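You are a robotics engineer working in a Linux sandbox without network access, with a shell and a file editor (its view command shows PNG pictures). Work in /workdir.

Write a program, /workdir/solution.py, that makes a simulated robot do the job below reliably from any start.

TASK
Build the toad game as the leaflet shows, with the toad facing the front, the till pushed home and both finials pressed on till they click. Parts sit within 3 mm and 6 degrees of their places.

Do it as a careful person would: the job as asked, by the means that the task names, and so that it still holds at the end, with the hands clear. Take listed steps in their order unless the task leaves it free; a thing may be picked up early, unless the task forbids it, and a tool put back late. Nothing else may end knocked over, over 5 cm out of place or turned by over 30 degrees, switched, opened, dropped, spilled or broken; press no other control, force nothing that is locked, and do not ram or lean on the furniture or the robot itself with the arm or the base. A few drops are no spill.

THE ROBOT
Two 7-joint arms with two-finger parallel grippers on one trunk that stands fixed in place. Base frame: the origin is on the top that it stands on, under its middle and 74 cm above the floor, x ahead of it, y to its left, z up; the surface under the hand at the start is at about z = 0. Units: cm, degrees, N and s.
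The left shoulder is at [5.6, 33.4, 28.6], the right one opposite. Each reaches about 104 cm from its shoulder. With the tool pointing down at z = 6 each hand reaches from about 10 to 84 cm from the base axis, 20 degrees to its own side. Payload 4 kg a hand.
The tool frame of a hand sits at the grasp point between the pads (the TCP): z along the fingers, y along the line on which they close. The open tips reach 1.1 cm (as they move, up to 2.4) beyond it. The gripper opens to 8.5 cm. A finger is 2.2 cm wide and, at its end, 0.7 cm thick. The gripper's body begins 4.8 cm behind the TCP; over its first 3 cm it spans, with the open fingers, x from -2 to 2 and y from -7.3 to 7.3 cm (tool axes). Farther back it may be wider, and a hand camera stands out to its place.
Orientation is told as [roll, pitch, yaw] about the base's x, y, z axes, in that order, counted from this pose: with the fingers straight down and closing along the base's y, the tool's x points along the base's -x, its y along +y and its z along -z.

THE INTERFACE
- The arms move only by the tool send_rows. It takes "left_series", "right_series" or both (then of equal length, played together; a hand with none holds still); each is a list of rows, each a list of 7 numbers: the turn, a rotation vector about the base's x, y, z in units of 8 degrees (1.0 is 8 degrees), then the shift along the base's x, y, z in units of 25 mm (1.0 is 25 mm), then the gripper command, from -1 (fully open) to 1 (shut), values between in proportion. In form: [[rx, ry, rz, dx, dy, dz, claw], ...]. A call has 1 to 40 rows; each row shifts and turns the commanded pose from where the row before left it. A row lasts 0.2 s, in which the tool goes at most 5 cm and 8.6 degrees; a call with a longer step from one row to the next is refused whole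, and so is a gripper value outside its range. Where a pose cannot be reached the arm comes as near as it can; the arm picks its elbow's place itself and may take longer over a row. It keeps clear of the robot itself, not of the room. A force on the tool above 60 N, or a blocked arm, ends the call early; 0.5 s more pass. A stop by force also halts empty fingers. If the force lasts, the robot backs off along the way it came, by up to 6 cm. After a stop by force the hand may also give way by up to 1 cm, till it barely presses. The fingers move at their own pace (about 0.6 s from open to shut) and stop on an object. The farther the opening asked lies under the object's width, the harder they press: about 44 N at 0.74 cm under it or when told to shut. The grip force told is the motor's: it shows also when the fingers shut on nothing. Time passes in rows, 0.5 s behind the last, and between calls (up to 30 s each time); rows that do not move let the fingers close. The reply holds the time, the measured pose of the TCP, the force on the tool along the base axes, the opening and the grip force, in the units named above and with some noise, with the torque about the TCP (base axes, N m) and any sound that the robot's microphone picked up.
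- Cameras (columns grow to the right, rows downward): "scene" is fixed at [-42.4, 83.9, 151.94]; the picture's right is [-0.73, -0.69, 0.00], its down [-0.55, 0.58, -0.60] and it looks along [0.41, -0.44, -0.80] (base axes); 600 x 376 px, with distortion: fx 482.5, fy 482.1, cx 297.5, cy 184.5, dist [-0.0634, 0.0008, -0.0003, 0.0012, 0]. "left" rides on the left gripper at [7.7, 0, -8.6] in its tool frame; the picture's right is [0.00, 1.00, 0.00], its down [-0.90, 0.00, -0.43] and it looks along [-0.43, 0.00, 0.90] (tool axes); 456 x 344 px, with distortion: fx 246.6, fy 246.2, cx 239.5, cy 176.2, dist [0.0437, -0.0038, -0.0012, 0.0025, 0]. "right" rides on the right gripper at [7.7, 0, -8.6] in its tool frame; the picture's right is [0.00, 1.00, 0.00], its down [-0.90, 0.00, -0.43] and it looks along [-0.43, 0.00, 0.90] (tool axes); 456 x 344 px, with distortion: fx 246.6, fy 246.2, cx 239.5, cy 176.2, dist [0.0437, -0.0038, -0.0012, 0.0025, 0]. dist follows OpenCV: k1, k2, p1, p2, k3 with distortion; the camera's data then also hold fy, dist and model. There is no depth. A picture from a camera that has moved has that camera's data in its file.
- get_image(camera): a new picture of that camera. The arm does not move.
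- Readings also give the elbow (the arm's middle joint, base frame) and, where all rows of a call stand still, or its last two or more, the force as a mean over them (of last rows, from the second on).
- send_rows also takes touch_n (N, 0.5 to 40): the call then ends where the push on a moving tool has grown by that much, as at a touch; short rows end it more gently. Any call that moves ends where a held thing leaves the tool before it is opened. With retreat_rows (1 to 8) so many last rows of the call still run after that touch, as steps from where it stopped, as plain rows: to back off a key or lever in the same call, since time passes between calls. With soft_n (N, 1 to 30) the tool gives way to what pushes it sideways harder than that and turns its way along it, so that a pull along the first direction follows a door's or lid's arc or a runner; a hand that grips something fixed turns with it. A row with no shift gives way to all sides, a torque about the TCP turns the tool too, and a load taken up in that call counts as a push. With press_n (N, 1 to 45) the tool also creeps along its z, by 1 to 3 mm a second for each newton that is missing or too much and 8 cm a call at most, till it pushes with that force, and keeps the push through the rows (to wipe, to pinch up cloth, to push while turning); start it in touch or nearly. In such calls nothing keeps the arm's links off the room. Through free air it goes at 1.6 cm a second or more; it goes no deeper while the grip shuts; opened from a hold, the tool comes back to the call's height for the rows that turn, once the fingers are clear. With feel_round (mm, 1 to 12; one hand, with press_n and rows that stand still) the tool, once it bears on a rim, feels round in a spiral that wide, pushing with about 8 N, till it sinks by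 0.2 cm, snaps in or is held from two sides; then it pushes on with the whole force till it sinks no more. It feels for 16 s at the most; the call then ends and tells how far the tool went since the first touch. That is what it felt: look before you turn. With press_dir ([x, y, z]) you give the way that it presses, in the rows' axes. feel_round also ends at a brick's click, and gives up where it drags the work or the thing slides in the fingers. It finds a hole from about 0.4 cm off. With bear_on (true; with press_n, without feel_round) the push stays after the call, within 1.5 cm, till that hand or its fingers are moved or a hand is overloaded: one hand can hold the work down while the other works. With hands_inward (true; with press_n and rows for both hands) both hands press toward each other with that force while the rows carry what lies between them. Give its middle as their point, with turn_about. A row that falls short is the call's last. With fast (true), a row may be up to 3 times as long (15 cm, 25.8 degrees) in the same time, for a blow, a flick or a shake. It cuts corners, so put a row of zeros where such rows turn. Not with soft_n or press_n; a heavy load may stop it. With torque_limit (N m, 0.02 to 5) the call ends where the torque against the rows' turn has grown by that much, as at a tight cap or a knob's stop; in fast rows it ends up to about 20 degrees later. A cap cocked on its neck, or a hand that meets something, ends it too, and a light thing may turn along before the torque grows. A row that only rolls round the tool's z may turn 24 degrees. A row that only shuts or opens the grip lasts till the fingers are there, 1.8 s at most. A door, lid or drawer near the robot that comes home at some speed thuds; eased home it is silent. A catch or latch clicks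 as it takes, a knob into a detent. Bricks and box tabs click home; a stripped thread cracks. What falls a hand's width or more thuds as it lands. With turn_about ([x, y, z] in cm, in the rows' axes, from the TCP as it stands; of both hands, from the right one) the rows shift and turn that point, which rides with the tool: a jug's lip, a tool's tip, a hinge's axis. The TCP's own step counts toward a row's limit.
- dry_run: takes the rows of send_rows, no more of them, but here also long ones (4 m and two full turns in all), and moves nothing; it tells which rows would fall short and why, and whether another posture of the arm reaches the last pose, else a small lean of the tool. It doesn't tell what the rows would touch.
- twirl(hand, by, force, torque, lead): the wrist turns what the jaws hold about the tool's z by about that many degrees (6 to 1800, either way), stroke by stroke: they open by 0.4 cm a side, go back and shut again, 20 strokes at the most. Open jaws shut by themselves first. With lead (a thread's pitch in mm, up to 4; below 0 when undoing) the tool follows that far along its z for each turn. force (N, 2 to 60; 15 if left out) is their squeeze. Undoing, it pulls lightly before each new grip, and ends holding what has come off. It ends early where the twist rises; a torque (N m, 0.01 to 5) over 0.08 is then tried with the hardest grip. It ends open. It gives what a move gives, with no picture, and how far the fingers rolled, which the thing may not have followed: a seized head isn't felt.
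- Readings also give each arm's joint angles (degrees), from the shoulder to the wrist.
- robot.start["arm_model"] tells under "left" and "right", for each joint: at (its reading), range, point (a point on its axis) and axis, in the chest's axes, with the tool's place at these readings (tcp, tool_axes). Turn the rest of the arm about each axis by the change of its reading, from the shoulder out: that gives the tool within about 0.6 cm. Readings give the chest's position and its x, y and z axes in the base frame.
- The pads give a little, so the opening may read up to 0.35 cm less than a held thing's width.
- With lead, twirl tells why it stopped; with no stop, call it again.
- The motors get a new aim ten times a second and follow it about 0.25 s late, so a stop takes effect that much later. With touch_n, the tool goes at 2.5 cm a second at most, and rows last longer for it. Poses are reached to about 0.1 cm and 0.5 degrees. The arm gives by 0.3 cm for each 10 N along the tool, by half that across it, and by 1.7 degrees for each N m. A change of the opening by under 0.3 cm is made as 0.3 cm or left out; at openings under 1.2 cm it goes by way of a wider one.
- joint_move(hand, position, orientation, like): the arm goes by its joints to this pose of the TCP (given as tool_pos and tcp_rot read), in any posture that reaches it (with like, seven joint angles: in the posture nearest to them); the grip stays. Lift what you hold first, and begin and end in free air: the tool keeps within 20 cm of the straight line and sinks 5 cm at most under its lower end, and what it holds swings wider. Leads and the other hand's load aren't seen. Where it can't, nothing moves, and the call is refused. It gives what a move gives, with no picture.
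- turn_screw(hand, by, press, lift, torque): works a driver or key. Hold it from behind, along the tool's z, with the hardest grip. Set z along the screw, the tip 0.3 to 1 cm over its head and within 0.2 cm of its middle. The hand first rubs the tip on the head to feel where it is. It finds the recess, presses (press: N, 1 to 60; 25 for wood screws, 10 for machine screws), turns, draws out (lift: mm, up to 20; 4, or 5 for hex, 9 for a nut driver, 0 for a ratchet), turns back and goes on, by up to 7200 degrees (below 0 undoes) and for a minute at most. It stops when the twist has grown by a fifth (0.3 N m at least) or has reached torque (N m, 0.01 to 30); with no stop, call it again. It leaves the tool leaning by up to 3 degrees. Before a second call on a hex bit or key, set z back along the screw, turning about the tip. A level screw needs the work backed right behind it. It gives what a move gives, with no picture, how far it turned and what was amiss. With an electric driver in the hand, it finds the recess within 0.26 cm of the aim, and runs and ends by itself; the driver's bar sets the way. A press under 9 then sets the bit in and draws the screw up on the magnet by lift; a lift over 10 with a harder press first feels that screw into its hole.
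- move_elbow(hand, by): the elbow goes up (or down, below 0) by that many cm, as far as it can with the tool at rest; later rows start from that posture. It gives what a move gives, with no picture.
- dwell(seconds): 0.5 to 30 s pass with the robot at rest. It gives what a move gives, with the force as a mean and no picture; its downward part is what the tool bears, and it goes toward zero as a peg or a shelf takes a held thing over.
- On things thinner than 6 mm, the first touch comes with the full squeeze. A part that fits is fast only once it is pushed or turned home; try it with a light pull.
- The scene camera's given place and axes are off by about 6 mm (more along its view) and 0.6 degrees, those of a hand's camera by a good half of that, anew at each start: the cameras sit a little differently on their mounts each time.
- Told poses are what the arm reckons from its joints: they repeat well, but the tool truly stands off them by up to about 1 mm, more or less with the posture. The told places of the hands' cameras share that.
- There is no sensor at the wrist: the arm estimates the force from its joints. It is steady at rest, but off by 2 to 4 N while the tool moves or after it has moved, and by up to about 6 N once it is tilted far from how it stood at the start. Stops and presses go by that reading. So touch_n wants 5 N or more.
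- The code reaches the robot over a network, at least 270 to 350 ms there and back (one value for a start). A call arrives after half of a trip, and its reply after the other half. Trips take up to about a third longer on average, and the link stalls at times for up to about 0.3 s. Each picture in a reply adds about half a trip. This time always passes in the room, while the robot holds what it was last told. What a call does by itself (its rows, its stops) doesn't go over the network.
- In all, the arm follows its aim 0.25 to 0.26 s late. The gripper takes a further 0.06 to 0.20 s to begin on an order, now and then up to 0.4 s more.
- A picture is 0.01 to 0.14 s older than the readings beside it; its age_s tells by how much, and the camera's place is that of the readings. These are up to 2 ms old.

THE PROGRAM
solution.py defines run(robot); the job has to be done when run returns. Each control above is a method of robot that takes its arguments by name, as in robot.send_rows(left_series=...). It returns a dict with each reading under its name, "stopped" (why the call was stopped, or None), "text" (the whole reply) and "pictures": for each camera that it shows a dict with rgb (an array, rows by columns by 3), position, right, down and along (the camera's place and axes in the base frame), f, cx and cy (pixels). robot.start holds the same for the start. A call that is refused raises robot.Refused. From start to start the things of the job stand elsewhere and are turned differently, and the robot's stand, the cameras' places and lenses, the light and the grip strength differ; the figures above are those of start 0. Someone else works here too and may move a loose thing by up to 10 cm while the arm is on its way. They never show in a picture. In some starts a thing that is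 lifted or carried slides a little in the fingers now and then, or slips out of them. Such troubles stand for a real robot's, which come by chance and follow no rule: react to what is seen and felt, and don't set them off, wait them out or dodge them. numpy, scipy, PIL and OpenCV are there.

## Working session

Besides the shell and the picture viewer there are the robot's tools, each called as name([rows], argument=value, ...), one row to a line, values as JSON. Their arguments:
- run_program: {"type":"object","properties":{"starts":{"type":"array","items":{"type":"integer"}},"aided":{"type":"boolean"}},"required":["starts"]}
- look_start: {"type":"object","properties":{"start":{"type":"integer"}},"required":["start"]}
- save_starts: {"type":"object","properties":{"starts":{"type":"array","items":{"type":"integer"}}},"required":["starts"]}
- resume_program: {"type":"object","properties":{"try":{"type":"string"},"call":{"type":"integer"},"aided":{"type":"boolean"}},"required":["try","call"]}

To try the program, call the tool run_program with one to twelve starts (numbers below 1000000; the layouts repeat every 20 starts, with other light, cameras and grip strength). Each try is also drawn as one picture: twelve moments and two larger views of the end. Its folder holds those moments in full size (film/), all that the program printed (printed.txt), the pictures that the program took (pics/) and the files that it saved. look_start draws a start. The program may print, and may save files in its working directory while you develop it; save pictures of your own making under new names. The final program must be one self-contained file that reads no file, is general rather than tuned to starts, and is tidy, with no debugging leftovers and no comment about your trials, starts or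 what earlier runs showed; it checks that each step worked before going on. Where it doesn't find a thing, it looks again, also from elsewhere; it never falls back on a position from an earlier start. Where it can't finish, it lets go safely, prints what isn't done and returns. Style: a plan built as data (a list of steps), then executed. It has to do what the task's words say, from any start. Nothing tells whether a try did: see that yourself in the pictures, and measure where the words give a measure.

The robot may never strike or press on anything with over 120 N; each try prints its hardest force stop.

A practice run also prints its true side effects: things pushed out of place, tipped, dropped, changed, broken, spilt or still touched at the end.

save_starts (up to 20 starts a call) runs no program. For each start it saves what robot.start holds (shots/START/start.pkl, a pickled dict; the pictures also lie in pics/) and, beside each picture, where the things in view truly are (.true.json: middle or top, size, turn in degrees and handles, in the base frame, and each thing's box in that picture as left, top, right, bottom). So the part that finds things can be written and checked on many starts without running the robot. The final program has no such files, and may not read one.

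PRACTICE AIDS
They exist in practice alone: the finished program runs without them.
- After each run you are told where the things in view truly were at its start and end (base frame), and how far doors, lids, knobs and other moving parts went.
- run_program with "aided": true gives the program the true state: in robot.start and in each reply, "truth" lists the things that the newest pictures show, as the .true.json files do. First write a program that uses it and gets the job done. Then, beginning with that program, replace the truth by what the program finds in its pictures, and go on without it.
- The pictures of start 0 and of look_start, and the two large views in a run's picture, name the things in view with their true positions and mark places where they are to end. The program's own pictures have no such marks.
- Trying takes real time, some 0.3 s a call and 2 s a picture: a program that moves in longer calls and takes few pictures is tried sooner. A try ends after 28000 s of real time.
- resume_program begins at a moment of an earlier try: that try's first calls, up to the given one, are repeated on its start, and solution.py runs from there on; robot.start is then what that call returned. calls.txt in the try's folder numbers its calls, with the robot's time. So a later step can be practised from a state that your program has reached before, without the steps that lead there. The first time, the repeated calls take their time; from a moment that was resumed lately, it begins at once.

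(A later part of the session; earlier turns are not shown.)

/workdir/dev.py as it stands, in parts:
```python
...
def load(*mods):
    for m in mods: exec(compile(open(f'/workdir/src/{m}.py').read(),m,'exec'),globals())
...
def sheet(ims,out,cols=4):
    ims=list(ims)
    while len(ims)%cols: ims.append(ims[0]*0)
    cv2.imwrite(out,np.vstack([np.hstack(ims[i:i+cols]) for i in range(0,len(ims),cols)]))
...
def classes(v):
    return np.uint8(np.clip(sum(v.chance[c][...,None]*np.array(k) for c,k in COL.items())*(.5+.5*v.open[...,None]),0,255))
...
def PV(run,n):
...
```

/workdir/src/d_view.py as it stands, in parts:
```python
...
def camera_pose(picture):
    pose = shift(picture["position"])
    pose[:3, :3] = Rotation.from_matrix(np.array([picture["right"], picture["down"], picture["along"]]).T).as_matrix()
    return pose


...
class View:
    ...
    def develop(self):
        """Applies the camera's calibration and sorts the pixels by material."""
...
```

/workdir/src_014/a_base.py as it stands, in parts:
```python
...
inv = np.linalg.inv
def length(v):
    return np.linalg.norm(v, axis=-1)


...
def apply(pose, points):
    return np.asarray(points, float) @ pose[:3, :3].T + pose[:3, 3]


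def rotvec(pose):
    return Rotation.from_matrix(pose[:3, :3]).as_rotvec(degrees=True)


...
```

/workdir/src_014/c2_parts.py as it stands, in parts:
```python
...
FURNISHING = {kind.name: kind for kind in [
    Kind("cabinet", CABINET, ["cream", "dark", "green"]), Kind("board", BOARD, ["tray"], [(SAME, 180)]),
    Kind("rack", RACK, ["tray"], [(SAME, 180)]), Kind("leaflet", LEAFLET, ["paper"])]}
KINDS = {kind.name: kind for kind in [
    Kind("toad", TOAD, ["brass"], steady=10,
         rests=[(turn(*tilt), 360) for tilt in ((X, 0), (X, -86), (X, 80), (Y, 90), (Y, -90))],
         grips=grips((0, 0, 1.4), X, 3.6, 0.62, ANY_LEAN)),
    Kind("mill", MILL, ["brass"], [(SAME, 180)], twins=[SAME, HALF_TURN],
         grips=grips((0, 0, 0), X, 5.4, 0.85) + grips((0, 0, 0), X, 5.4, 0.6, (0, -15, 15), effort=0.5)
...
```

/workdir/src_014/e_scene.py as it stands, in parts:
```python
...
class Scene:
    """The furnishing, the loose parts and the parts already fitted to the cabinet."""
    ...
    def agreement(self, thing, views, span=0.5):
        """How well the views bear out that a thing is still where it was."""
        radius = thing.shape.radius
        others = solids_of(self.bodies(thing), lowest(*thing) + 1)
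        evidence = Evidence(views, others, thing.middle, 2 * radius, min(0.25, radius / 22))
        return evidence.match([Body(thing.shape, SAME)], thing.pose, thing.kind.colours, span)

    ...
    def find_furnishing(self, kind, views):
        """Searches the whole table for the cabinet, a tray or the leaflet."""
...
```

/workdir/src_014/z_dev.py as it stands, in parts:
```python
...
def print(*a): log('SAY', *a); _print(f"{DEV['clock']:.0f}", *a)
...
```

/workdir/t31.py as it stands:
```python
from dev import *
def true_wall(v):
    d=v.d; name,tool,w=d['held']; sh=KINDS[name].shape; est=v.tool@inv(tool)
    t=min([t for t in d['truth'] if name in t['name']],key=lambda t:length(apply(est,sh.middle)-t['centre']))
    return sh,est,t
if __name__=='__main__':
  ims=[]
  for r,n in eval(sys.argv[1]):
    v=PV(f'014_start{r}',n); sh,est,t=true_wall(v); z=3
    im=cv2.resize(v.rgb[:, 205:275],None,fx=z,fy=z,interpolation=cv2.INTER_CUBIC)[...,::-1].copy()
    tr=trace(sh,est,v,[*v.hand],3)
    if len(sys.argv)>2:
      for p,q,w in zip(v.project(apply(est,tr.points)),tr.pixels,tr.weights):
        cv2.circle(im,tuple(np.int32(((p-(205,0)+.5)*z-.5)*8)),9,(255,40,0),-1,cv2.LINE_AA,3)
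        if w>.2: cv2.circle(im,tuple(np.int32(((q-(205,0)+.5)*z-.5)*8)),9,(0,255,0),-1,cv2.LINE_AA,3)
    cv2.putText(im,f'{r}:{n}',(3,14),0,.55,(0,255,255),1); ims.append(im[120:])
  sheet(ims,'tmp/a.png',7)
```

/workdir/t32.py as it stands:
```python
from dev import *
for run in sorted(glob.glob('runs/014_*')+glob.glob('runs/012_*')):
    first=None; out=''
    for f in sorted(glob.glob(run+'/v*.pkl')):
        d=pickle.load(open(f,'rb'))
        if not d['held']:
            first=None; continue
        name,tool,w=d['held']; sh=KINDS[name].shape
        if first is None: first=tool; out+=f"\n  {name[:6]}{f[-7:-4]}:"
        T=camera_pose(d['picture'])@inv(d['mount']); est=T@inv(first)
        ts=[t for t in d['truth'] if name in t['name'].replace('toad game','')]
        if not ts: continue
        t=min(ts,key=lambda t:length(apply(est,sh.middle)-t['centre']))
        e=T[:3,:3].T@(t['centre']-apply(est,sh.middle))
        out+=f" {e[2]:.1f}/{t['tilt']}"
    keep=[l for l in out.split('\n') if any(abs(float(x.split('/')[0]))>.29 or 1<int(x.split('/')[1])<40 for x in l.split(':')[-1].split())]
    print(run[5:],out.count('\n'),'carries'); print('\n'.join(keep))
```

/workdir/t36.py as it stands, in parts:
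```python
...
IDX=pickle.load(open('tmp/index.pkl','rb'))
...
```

View /workdir/tmp/a.png

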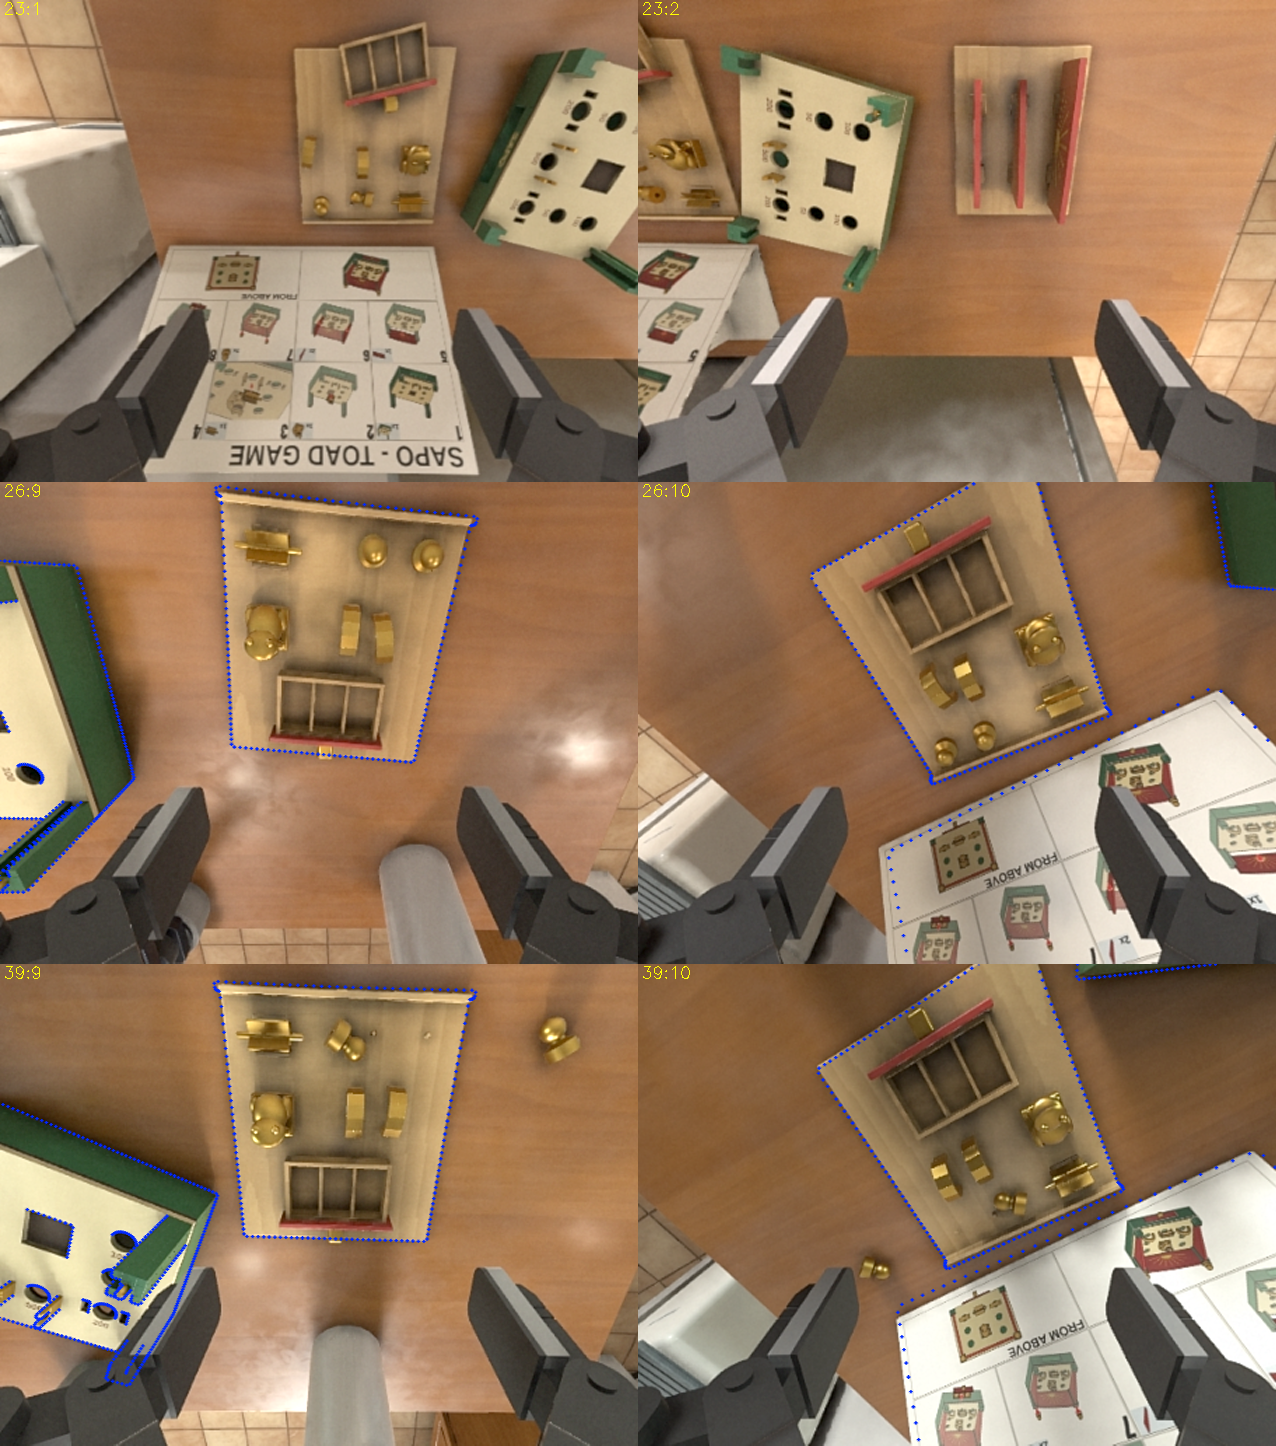

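```bash
cd /workdir; cat > t38.py <<'E'
from dev import *
def survey_views(run,upto=10):
    V=[PV(run,n) for n in range(1,upto+1)]
    last={v.d['side']:v for v in V}
    for v in V:
        v.camera=last[v.d['side']].camera; v.develop()
    return V
if __name__=='__main__':
  ims=[]
  for run in sorted(glob.glob('runs/01[234]_*')):
    run=run[5:]; V=survey_views(run); sc=Scene(); sc.furnishing['cabinet']=V[-1].scene.furnishing['cabinet']; o=run
    for name in 'board','rack','leaflet':
        kind=FURNISHING[name]; ok=sc.find_furnishing(kind,V[:2]); 
        if ok: m=sc.agreement(sc.furnishing[name],V[:2]); o+=f' {name} {m.share:.2f}'
        else: o+=f' {name} NO'
    print(o,[v.camera.cream.round(2) for v in V[:2]])
    if run[-2:] in('23','22','34'): ims+=[np.hstack([v.rgb[...,::-1],classes(v)]) for v in V[1:2]]
  sheet(ims,'tmp/a.png',1)
E
python t38.py
```

```text
012_start0 board 0.88 rack 0.57 leaflet 0.71 [array([ 0.21, -0.63], dtype=float32), array([ 0.17, -0.57], dtype=float32)]
012_start1 board 0.80 rack 0.44 leaflet 0.69 [array([ 0.14, -0.62], dtype=float32), array([ 0.27, -0.72], dtype=float32)]
012_start4 board 0.83 rack 0.46 leaflet 0.61 [array([ 0.22, -0.63], dtype=float32), array([ 0.15, -0.58], dtype=float32)]
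013_start0 board 0.88 rack 0.57 leaflet 0.70 [array([ 0.22, -0.63], dtype=float32), array([ 0.17, -0.57], dtype=float32)]
013_start17 board 0.81 rack 0.54 leaflet 0.68 [array([ 0.15, -0.57], dtype=float32), array([ 0.17, -0.59], dtype=float32)]
013_start4 board 0.84 rack 0.46 leaflet 0.61 [array([ 0.23, -0.64], dtype=float32), array([ 0.15, -0.58], dtype=float32)]
013_start6 board 0.67 rack 0.58 leaflet 0.72 [array([ 0.2 , -0.59], dtype=float32), array([ 0.12, -0.51], dtype=float32)]
014_start21 board 0.84 rack 0.63 leaflet 0.66 [array([ 0.17, -0.64], dtype=float32), array([ 0.09, -0.56], dtype=float32)]
014_start22 board 0.85 rack 0.71 leaflet 0.63 [array([ 0.17, -0.55], dtype=float32), array([ 0.19, -0.59], dtype=float32)]
014_start23 board 0.71 rack NO leaflet 0.39 [array([ 0.28, -0.68], dtype=float32), array([ 0.2 , -0.62])]
014_start26 board 0.83 rack 0.45 leaflet 0.58 [array([ 0.24, -0.65], dtype=float32), array([ 0.15, -0.67], dtype=float32)]
014_start27 board 0.85 rack 0.68 leaflet 0.65 [array([ 0.14, -0.63], dtype=float32), array([ 0.23, -0.65], dtype=float32)]
014_start29 board 0.67 rack 0.38 leaflet 0.51 [array([ 0.16, -0.63], dtype=float32), array([ 0.18, -0.71], dtype=float32)]
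014_start30 board 0.74 rack 0.67 leaflet 0.57 [array([ 0.25, -0.61], dtype=float32), array([ 0.23, -0.59], dtype=float32)]
014_start32 board 0.88 rack 0.64 leaflet 0.68 [array([ 0.18, -0.56], dtype=float32), array([ 0.14, -0.54], dtype=float32)]
014_start34 board 0.89 rack 0.72 leaflet 0.57 [array([ 0.21, -0.64], dtype=float32), array([ 0.24, -0.63], dtype=float32)]
014_start36 board 0.84 rack 0.41 leaflet 0.55 [array([ 0.32, -0.7 ], dtype=float32), array([ 0.23, -0.63], dtype=float32)]
014_start38 board 0.87 rack 0.63 leaflet 0.66 [array([ 0.34, -0.79], dtype=float32), array([ 0.27, -0.76], dtype=float32)]
014_start39 board 0.78 rack 0.68 leaflet 0.62 [array([ 0.13, -0.64], dtype=float32), array([ 0.23, -0.74], dtype=float32)]
```

View /workdir/tmp/a.png

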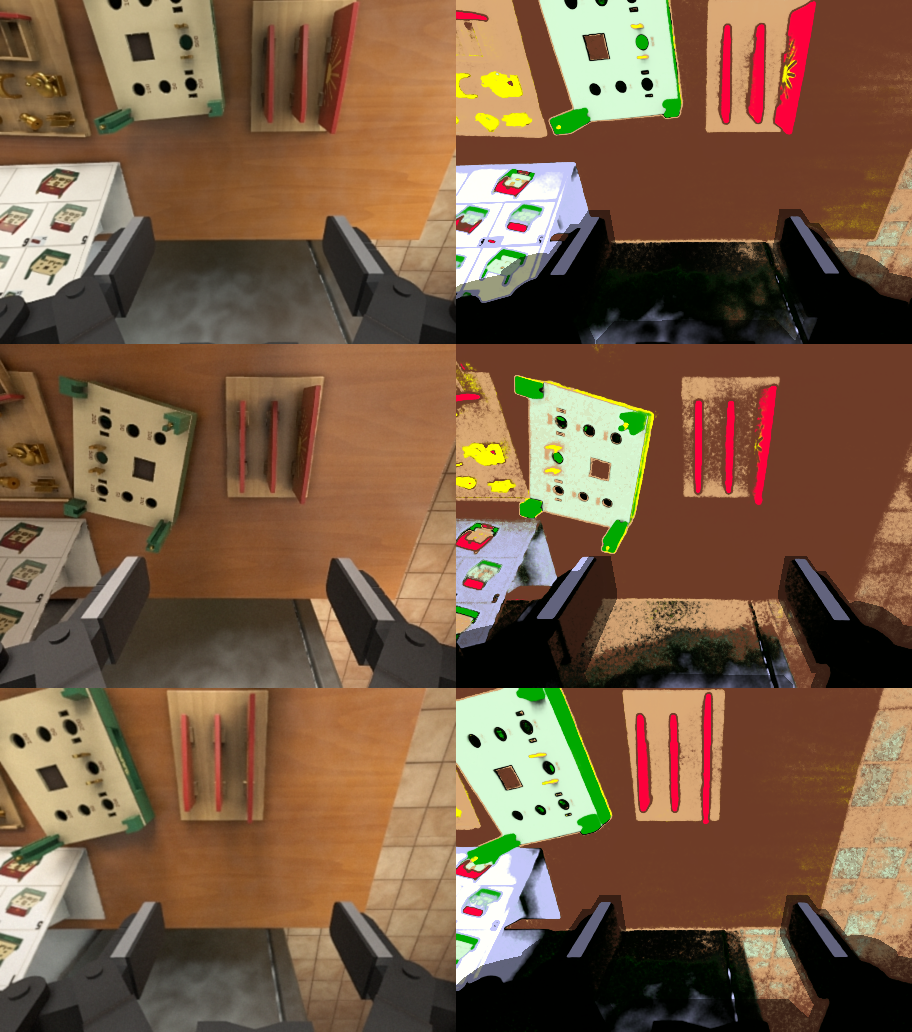

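```bash
cd /workdir; python t32.py | cut -c1-200; cat > t39.py <<'E'
from t36 import *
last=None
for e in IDX:
    if e[4] and 'wall' in e[4]:
        d=pickle.load(open(f'runs/{e[0]}/v{e[1]:03d}.pkl','rb')); name,tool,w=d['held']
        if e[2].startswith('pick_up'): print(f"\n{e[0][-7:]} {name[:4]} grip {tool[0,3]:.1f},{tool[2,3]:.1f} #{e[1]}",end=' '); first=tool
        else:
            m=KINDS[name].shape.middle; T=camera_pose(d['picture'])@inv(d['mount']); est=T@inv(first)
            t=min([t for t in d['truth'] if name in t['name']],key=lambda t:length(apply(est,m)-t['centre']))
            er=T[:3,:3].T@(t['centre']-apply(est,m)); k=apply(inv(tool),m)-apply(inv(first),m)
            print(f"{er[2]:.1f}/{t['tilt']}({k[2]:.1f}/{rotvec(inv(tool)@first)[1]:.0f})",end=' ')
E
python t39.py | cut -c1-260
```

```text
012_start0 12 carries
  back w032: 0.0/0 0.3/4 0.4/0 0.3/1 0.2/0
  side w039: 1.9/1 1.9/0 1.8/0 1.9/0 1.9/0 1.9/0 1.9/1
  side w048: 0.0/0 0.0/2 0.1/0 -0.0/0 0.1/0 -0.0/0 -0.0/0
  till071: -0.4/9
  till075: -0.0/0 0.1/1 -0.0/3 0.1/0 0.1/0 0.1/0 0.0/0 0.0/0 0.0/0 0.1/0 0.3/4 0.4/5 0.4/4 0.4/5 0.4/4 0.4/5
012_start1 7 carries
  bridge027: -0.0/2 -0.0/2 -0.0/1
012_start4 14 carries
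  bridge022: -0.0/1 0.5/1 0.4/1
  side w061: -0.0/0 0.6/1 0.6/0 0.6/0 0.7/0 0.6/1 0.6/0 0.6/0 0.6/0 0.7/0 0.6/0 0.7/0 0.6/0
  finial081: 0.0/0 -0.0/1 -0.0/2
  till103: 0.0/0 0.0/2 0.0/0 -0.0/0 -0.0/0 0.1/0 0.0/0 -0.0/0 -0.0/0
014_start21 10 carries
  side w044: -0.0/0 -0.0/2 -0.0/0 -0.0/1 0.0/2 -0.0/1 -0.1/0
  finial053: 0.0/0 -0.0/5
  finial057: 0.0/0 -0.1/8
014_start22 11 carries
  bridge025: 0.4/0 0.4/0
  side w036: 0.7/2 1.5/2 1.5/1 1.5/1 1.5/0 1.4/2 1.4/0 1.4/1 1.4/0
  side w047: -0.0/0 -0.0/1 0.0/1 0.0/0 -0.0/1 0.0/2 -0.1/0
  side w057: -0.0/0 1.3/5 1.3/4 1.3/5 1.3/10 1.4/10 1.4/11
  finial077: -0.2/7 -0.1/15 -0.3/12
  till082: -0.0/0 0.1/2 0.2/1 0.2/1 0.1/1
014_start23 4 carries
  toad016: 0.5/2 0.5/1
014_start26 2 carries

014_start27 8 carries
  back w028: -0.1/0 -0.0/1 -0.0/2 0.0/2 -0.1/0
014_start29 12 carries
  finial074: -0.0/0 -0.1/14
  till082: -0.1/0 -0.1/1 -0.0/1 -0.1/0 -0.0/1 4.1/67 4.1/67 4.1/67 4.1/67 4.1/67 4.1/67
  till095: 4.0/75
014_start30 8 carries
  side w037: -0.1/0 -0.1/0 0.0/0 -0.0/0 0.0/1 0.0/2 -0.0/1 -0.1/0 -0.0/0
014_start32 9 carries
  side w056: -0.0/0 0.0/2 -0.0/1 -0.1/1 0.0/1 -0.0/1 -0.2/0
014_start34 12 carries
  side w054: 0.0/0 0.0/0 -0.0/2 0.0/1 0.0/1 0.1/1 -0.0/1 -0.0/1
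014_start36 11 carries
  bridge024: 0.5/2 0.5/2
  back w028: -0.1/0 0.4/4 0.4/0 0.4/0 0.3/0
  side w035: 0.0/0 0.0/0 0.0/0 0.7/4 0.8/1 0.8/0 0.7/0
  finial053: -0.2/0 -0.3/0
  till065: -0.0/0 0.0/0 0.0/0 0.0/1 -0.0/2
014_start38 16 carries
  side w035: 0.0/0 0.1/1 -0.0/1 0.0/0 0.0/1 0.1/2
  side w062: -0.0/0 0.0/0 0.0/1 0.0/1 -0.0/1 -0.0/3
  side w080: -0.0/0 0.0/0 0.1/1 0.1/1 0.0/1 0.0/2 0.0/1 0.0/1
  side w119: -0.0/0 0.0/1 0.1/1 0.0/0 0.1/0 0.1/2 0.1/6 -0.0/5 0.1/6 0.1/8 0.1/9 0.2/10
014_start39 2 carries


_start0 back grip 3.8,5.2 #32 0.3/4(0.1/0) 0.4/0(0.5/4) 0.3/1(0.5/4) 0.2/0(0.2/2) 
_start0 side grip 1.8,4.8 #39 1.9/0(2.0/1) 1.8/0(2.0/1) 1.9/0(2.0/1) 1.9/0(2.1/0) 1.9/0(2.1/1) 1.9/1(2.4/3) 
_start0 side grip 1.8,4.9 #48 0.0/2(-0.1/-2) 0.1/0(0.1/-0) -0.0/0(0.1/0) 0.1/0(0.1/0) -0.0/0(0.1/0) -0.0/0(0.2/0) 
_start1 back grip 3.8,5.3 #32 -0.0/1(0.2/1) -0.0/1(0.2/1) 0.0/0(0.2/1) -0.0/0(0.1/1) 
_start1 side grip 1.7,4.8 #39 
_start1 side grip 1.8,4.9 #43 0.0/1(0.1/-0) 0.0/0(0.1/0) 0.0/0(0.2/0) -0.0/0(0.1/-1) 0.0/0(0.1/-0) -0.0/0(0.2/0) 
_start4 back grip 3.8,5.2 #32 0.0/1(0.2/1) -0.0/1(0.2/1) -0.0/0(0.2/0) 0.0/0(0.3/1) 
_start4 side grip 1.8,4.8 #39 -0.1/1(0.1/1) -0.0/1(0.4/1) -0.0/1(0.4/0) -0.1/0(0.3/-0) 0.0/0(0.3/1) -0.1/0(0.1/-1) 
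_start4 side grip 1.8,4.8 #48 -0.1/1(0.2/0) 0.0/0(0.2/-0) 0.0/1(0.1/-0) 0.0/0(0.2/1) 0.0/1(0.2/1) 0.1/0(0.2/2) -0.0/0(0.2/2) -0.0/0(0.2/2) 0.1/0(0.2/2) 
_start4 side grip 1.8,4.9 #61 0.6/1(0.2/1) 0.6/0(0.7/2) 0.6/0(0.8/2) 0.7/0(0.8/2) 0.6/1(0.8/2) 0.6/0(0.7/3) 0.6/0(0.8/3) 0.6/0(0.8/3) 0.7/0(0.7/3) 0.6/0(0.8/3) 0.7/0(0.7/3) 0.6/0(0.8/3) 
start21 back grip 3.8,5.3 #28 0.1/1(0.3/1) 0.1/1(0.3/1) 0.0/1(0.3/1) 0.0/0(0.3/1) 
start21 side grip 1.8,4.8 #35 0.0/1(0.3/1) -0.1/1(0.2/1) -0.0/1(0.2/1) 0.0/0(0.2/-0) 0.0/0(0.2/-0) -0.1/0(-0.0/-2) 
start21 side grip 1.8,4.8 #44 -0.0/2(0.1/-2) -0.0/0(0.2/-0) -0.0/1(0.2/-0) 0.0/2(-0.0/-2) -0.0/1(0.2/-1) -0.1/0(-0.0/-2) 
start22 back grip 3.8,5.2 #29 0.0/0(0.1/0) 0.0/1(0.2/1) 0.0/1(0.2/1) -0.0/0(0.2/1) 
start22 side grip 1.7,4.8 #36 1.5/2(0.8/2) 1.5/1(1.6/4) 1.5/1(1.8/4) 1.5/0(1.6/4) 1.4/2(1.7/3) 1.4/0(1.4/2) 1.4/1(1.6/1) 1.4/0(1.4/2) 
start22 side grip 1.8,4.8 #47 -0.0/1(0.1/-1) 0.0/1(0.2/1) 0.0/0(0.1/-0) -0.0/1(0.0/-1) 0.0/2(-0.2/-3) -0.1/0(-0.2/-4) 
start22 side grip 1.8,4.9 #57 1.3/5(0.3/0) 1.3/4(0.7/9) 1.3/5(0.9/10) 1.3/10(1.5/15) 1.4/10(1.4/16) 1.4/11(2.5/18) 
start27 back grip 3.8,5.3 #28 -0.0/1(0.2/0) -0.0/2(0.3/2) 0.0/2(0.3/1) -0.1/0(0.2/-0) 
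start27 side grip 1.8,4.8 #35 -0.0/0(0.1/-0) 0.0/0(0.3/-0) -0.0/0(0.4/1) -0.0/0(0.4/-0) -0.1/1(0.3/-1) 0.0/0(0.5/1) 
start27 side grip 1.8,4.8 #44 0.0/0(0.2/-0) 0.0/1(0.2/-1) -0.0/1(0.2/-1) -0.0/1(0.2/-1) 0.0/1(0.3/1) 0.0/0(0.3/1) 
start29 back grip 3.8,5.2 #28 -0.1/0(0.1/0) -0.1/0(0.1/0) -0.1/0(0.0/0) -0.2/0(-0.2/-1) 
start29 side grip 1.8,4.9 #35 -0.1/0(0.1/0) -0.0/0(0.2/-0) -0.0/0(0.2/0) -0.0/0(0.1/-1) -0.0/0(0.1/-1) -0.1/0(0.2/-0) 
start29 side grip 1.8,4.8 #44 -0.1/1(0.1/0) -0.1/0(0.1/-0) -0.0/0(0.1/-0) -0.1/1(0.0/-1) -0.1/0(0.0/-1) -0.1/0(0.0/-1) 
start30 back grip 3.8,5.2 #30 -0.0/1(0.1/1) -0.0/1(0.1/1) 0.0/1(0.1/1) -0.1/0(-0.0/-1) 
start30 side grip 1.8,4.9 #37 -0.1/0(0.1/1) 0.0/0(0.2/1) -0.0/0(0.3/1) 0.0/1(0.3/1) 0.0/2(0.4/2) -0.0/1(0.2/1) -0.1/0(0.3/1) -0.0/0(0.2/1) 
start30 side grip 1.9,4.9 #48 -0.0/0(0.3/-0) -0.1/0(0.1/-0) -0.1/0(0.1/-0) -0.1/0(0.1/-0) -0.0/1(0.2/1) -0.0/0(0.0/0) 
start32 back grip 3.8,5.2 #28 -0.0/0(-0.0/-0) -0.0/0(0.0/0) -0.0/1(0.1/0) -0.0/0(0.2/1) 
start32 side grip 1.8,4.9 #35 -0.0/1(0.1/0) 0.0/1(0.4/1) -0.0/1(0.6/1) -0.0/1(0.8/1) 0.0/1(0.7/0) 0.0/1(0.6/1) 
start32 side grip 1.8,4.8 #45 -0.0/0(-0.0/-0) 0.0/0(0.3/1) -0.0/1(0.5/1) 0.0/1(0.4/-0) -0.1/1(0.4/-0) -0.0/1(0.4/-1) -0.1/1(0.5/-1) -0.1/1(0.4/-3) 
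start32 side grip 1.7,4.9 #56 0.0/2(-0.1/-2) -0.0/1(0.3/1) -0.1/1(0.4/1) 0.0/1(0.3/-0) -0.0/1(0.3/-1) -0.2/0(0.2/-5) 
start34 back grip 3.8,5.2 #28 0.1/1(0.1/1) 0.0/1(0.2/0) -0.0/0(0.2/0) -0.0/0(0.2/0) 
start34 side grip 1.8,4.9 #35 -0.0/0(0.1/0) -0.0/0(0.3/0) 0.0/0(0.3/0) 0.0/0(0.2/-1) -0.0/0(0.2/-0) 0.0/0(0.5/0) 
start34 side grip 1.8,4.8 #45 -0.0/0(0.2/-0) 0.0/1(0.6/1) -0.1/1(0.6/1) -0.0/1(0.5/0) -0.0/1(0.7/1) 0.0/1(0.8/1) 
start34 side grip 1.8,4.8 #54 0.0/0(-0.0/-0) -0.0/2(0.5/2) 0.0/1(0.7/1) 0.0/1(0.9/1) 0.1/1(0.8/1) -0.0/1(0.8/0) -0.0/1(0.8/0) 
start36 back grip 3.8,5.2 #28 0.4/4(0.2/0) 0.4/0(0.5/4) 0.4/0(0.5/4) 0.3/0(0.4/3) 
start36 side grip 1.8,4.9 #35 0.0/0(0.2/0) 0.0/0(0.1/-0) 0.7/4(0.2/0) 0.8/1(0.9/4) 0.8/0(0.9/4) 0.7/0(0.9/4) 
start36 side grip 1.8,4.8 #44 0.0/1(0.3/1) -0.0/0(0.1/-0) 0.0/1(0.2/-1) -0.0/0(0.2/-1) -0.0/0(0.2/-1) -0.0/0(0.1/-1) 
start38 back grip 3.8,5.2 #28 -0.0/1(0.2/1) -0.0/1(0.4/1) 0.0/1(0.3/0) -0.0/0(0.3/0) 
start38 side grip 1.8,4.9 #35 0.1/1(0.3/-1) -0.0/1(0.3/1) 0.0/0(0.5/1) 0.0/1(0.4/1) 0.1/2(0.6/2) 
start38 side grip 1.8,4.8 #44 0.0/0(0.1/0) 0.0/1(0.4/1) 0.1/1(0.4/1) 0.1/1(0.3/1) 0.0/0(0.2/-0) 
start38 side grip 1.8,4.8 #53 0.0/0(0.4/1) 0.0/0(0.4/1) 0.1/1(0.4/1) 0.1/1(0.4/1) -0.0/1(0.4/1) 
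start38 side grip 1.8,4.9 #62 0.0/0(0.2/-0) 0.0/1(0.4/1) 0.0/1(0.4/1) -0.0/1(0.5/1) -0.0/3(0.6/3) 
start38 side grip 1.8,4.8 #71 0.1/0(0.2/-0) -0.0/1(0.5/1) -0.0/1(0.4/1) 0.1/1(0.4/1) 0.1/1(0.4/1) 
start38 side grip 1.7,4.8 #80 0.0/0(0.3/0) 0.1/1(0.4/1) 0.1/1(0.4/1) 0.0/1(0.4/1) 0.0/2(0.5/2) 0.0/1(0.5/2) 0.0/1(0.3/1) 
start38 side grip 1.8,4.8 #91 0.0/0(0.3/0) 0.1/1(0.3/1) 0.0/0(0.4/1) -0.0/1(0.4/1) 0.1/0(0.2/0) 
start38 side grip 1.8,4.9 #100 -0.0/1(0.3/1) 0.1/0(0.4/1) -0.0/1(0.4/1) 0.1/0(0.2/0) 0.1/0(0.2/0) 
start38 side grip 1.8,4.9 #109 -0.0/1(0.2/1) 0.0/1(0.4/1) 0.1/1(0.4/1) -0.0/1(0.3/1) 0.0/0(0.2/-0) 0.0/0(0.2/-0) 
start38 side grip 1.8,4.8 #119 0.0/1(0.4/0) 0.1/1(0.4/1) 0.0/0(0.4/1) 0.1/0(0.3/0) 0.1/2(0.5/2) 0.1/6(0.7/6) -0.0/5(0.8/5) 0.1/6(1.0/9) 0.1/8(1.3/10) 0.1/9(1.2/13) 0.2/10(1.5/16) 
start38 side grip 1.8,4.8 #134 
```

```bash
cd /workdir; python t31.py "[(22,57),(22,58),(22,59),(22,62),(34,54),(34,56),(34,58),(38,35),(38,37),(32,35),(32,39),(36,36),(36,38),(22,37)]"
```

```text
(no output)
```

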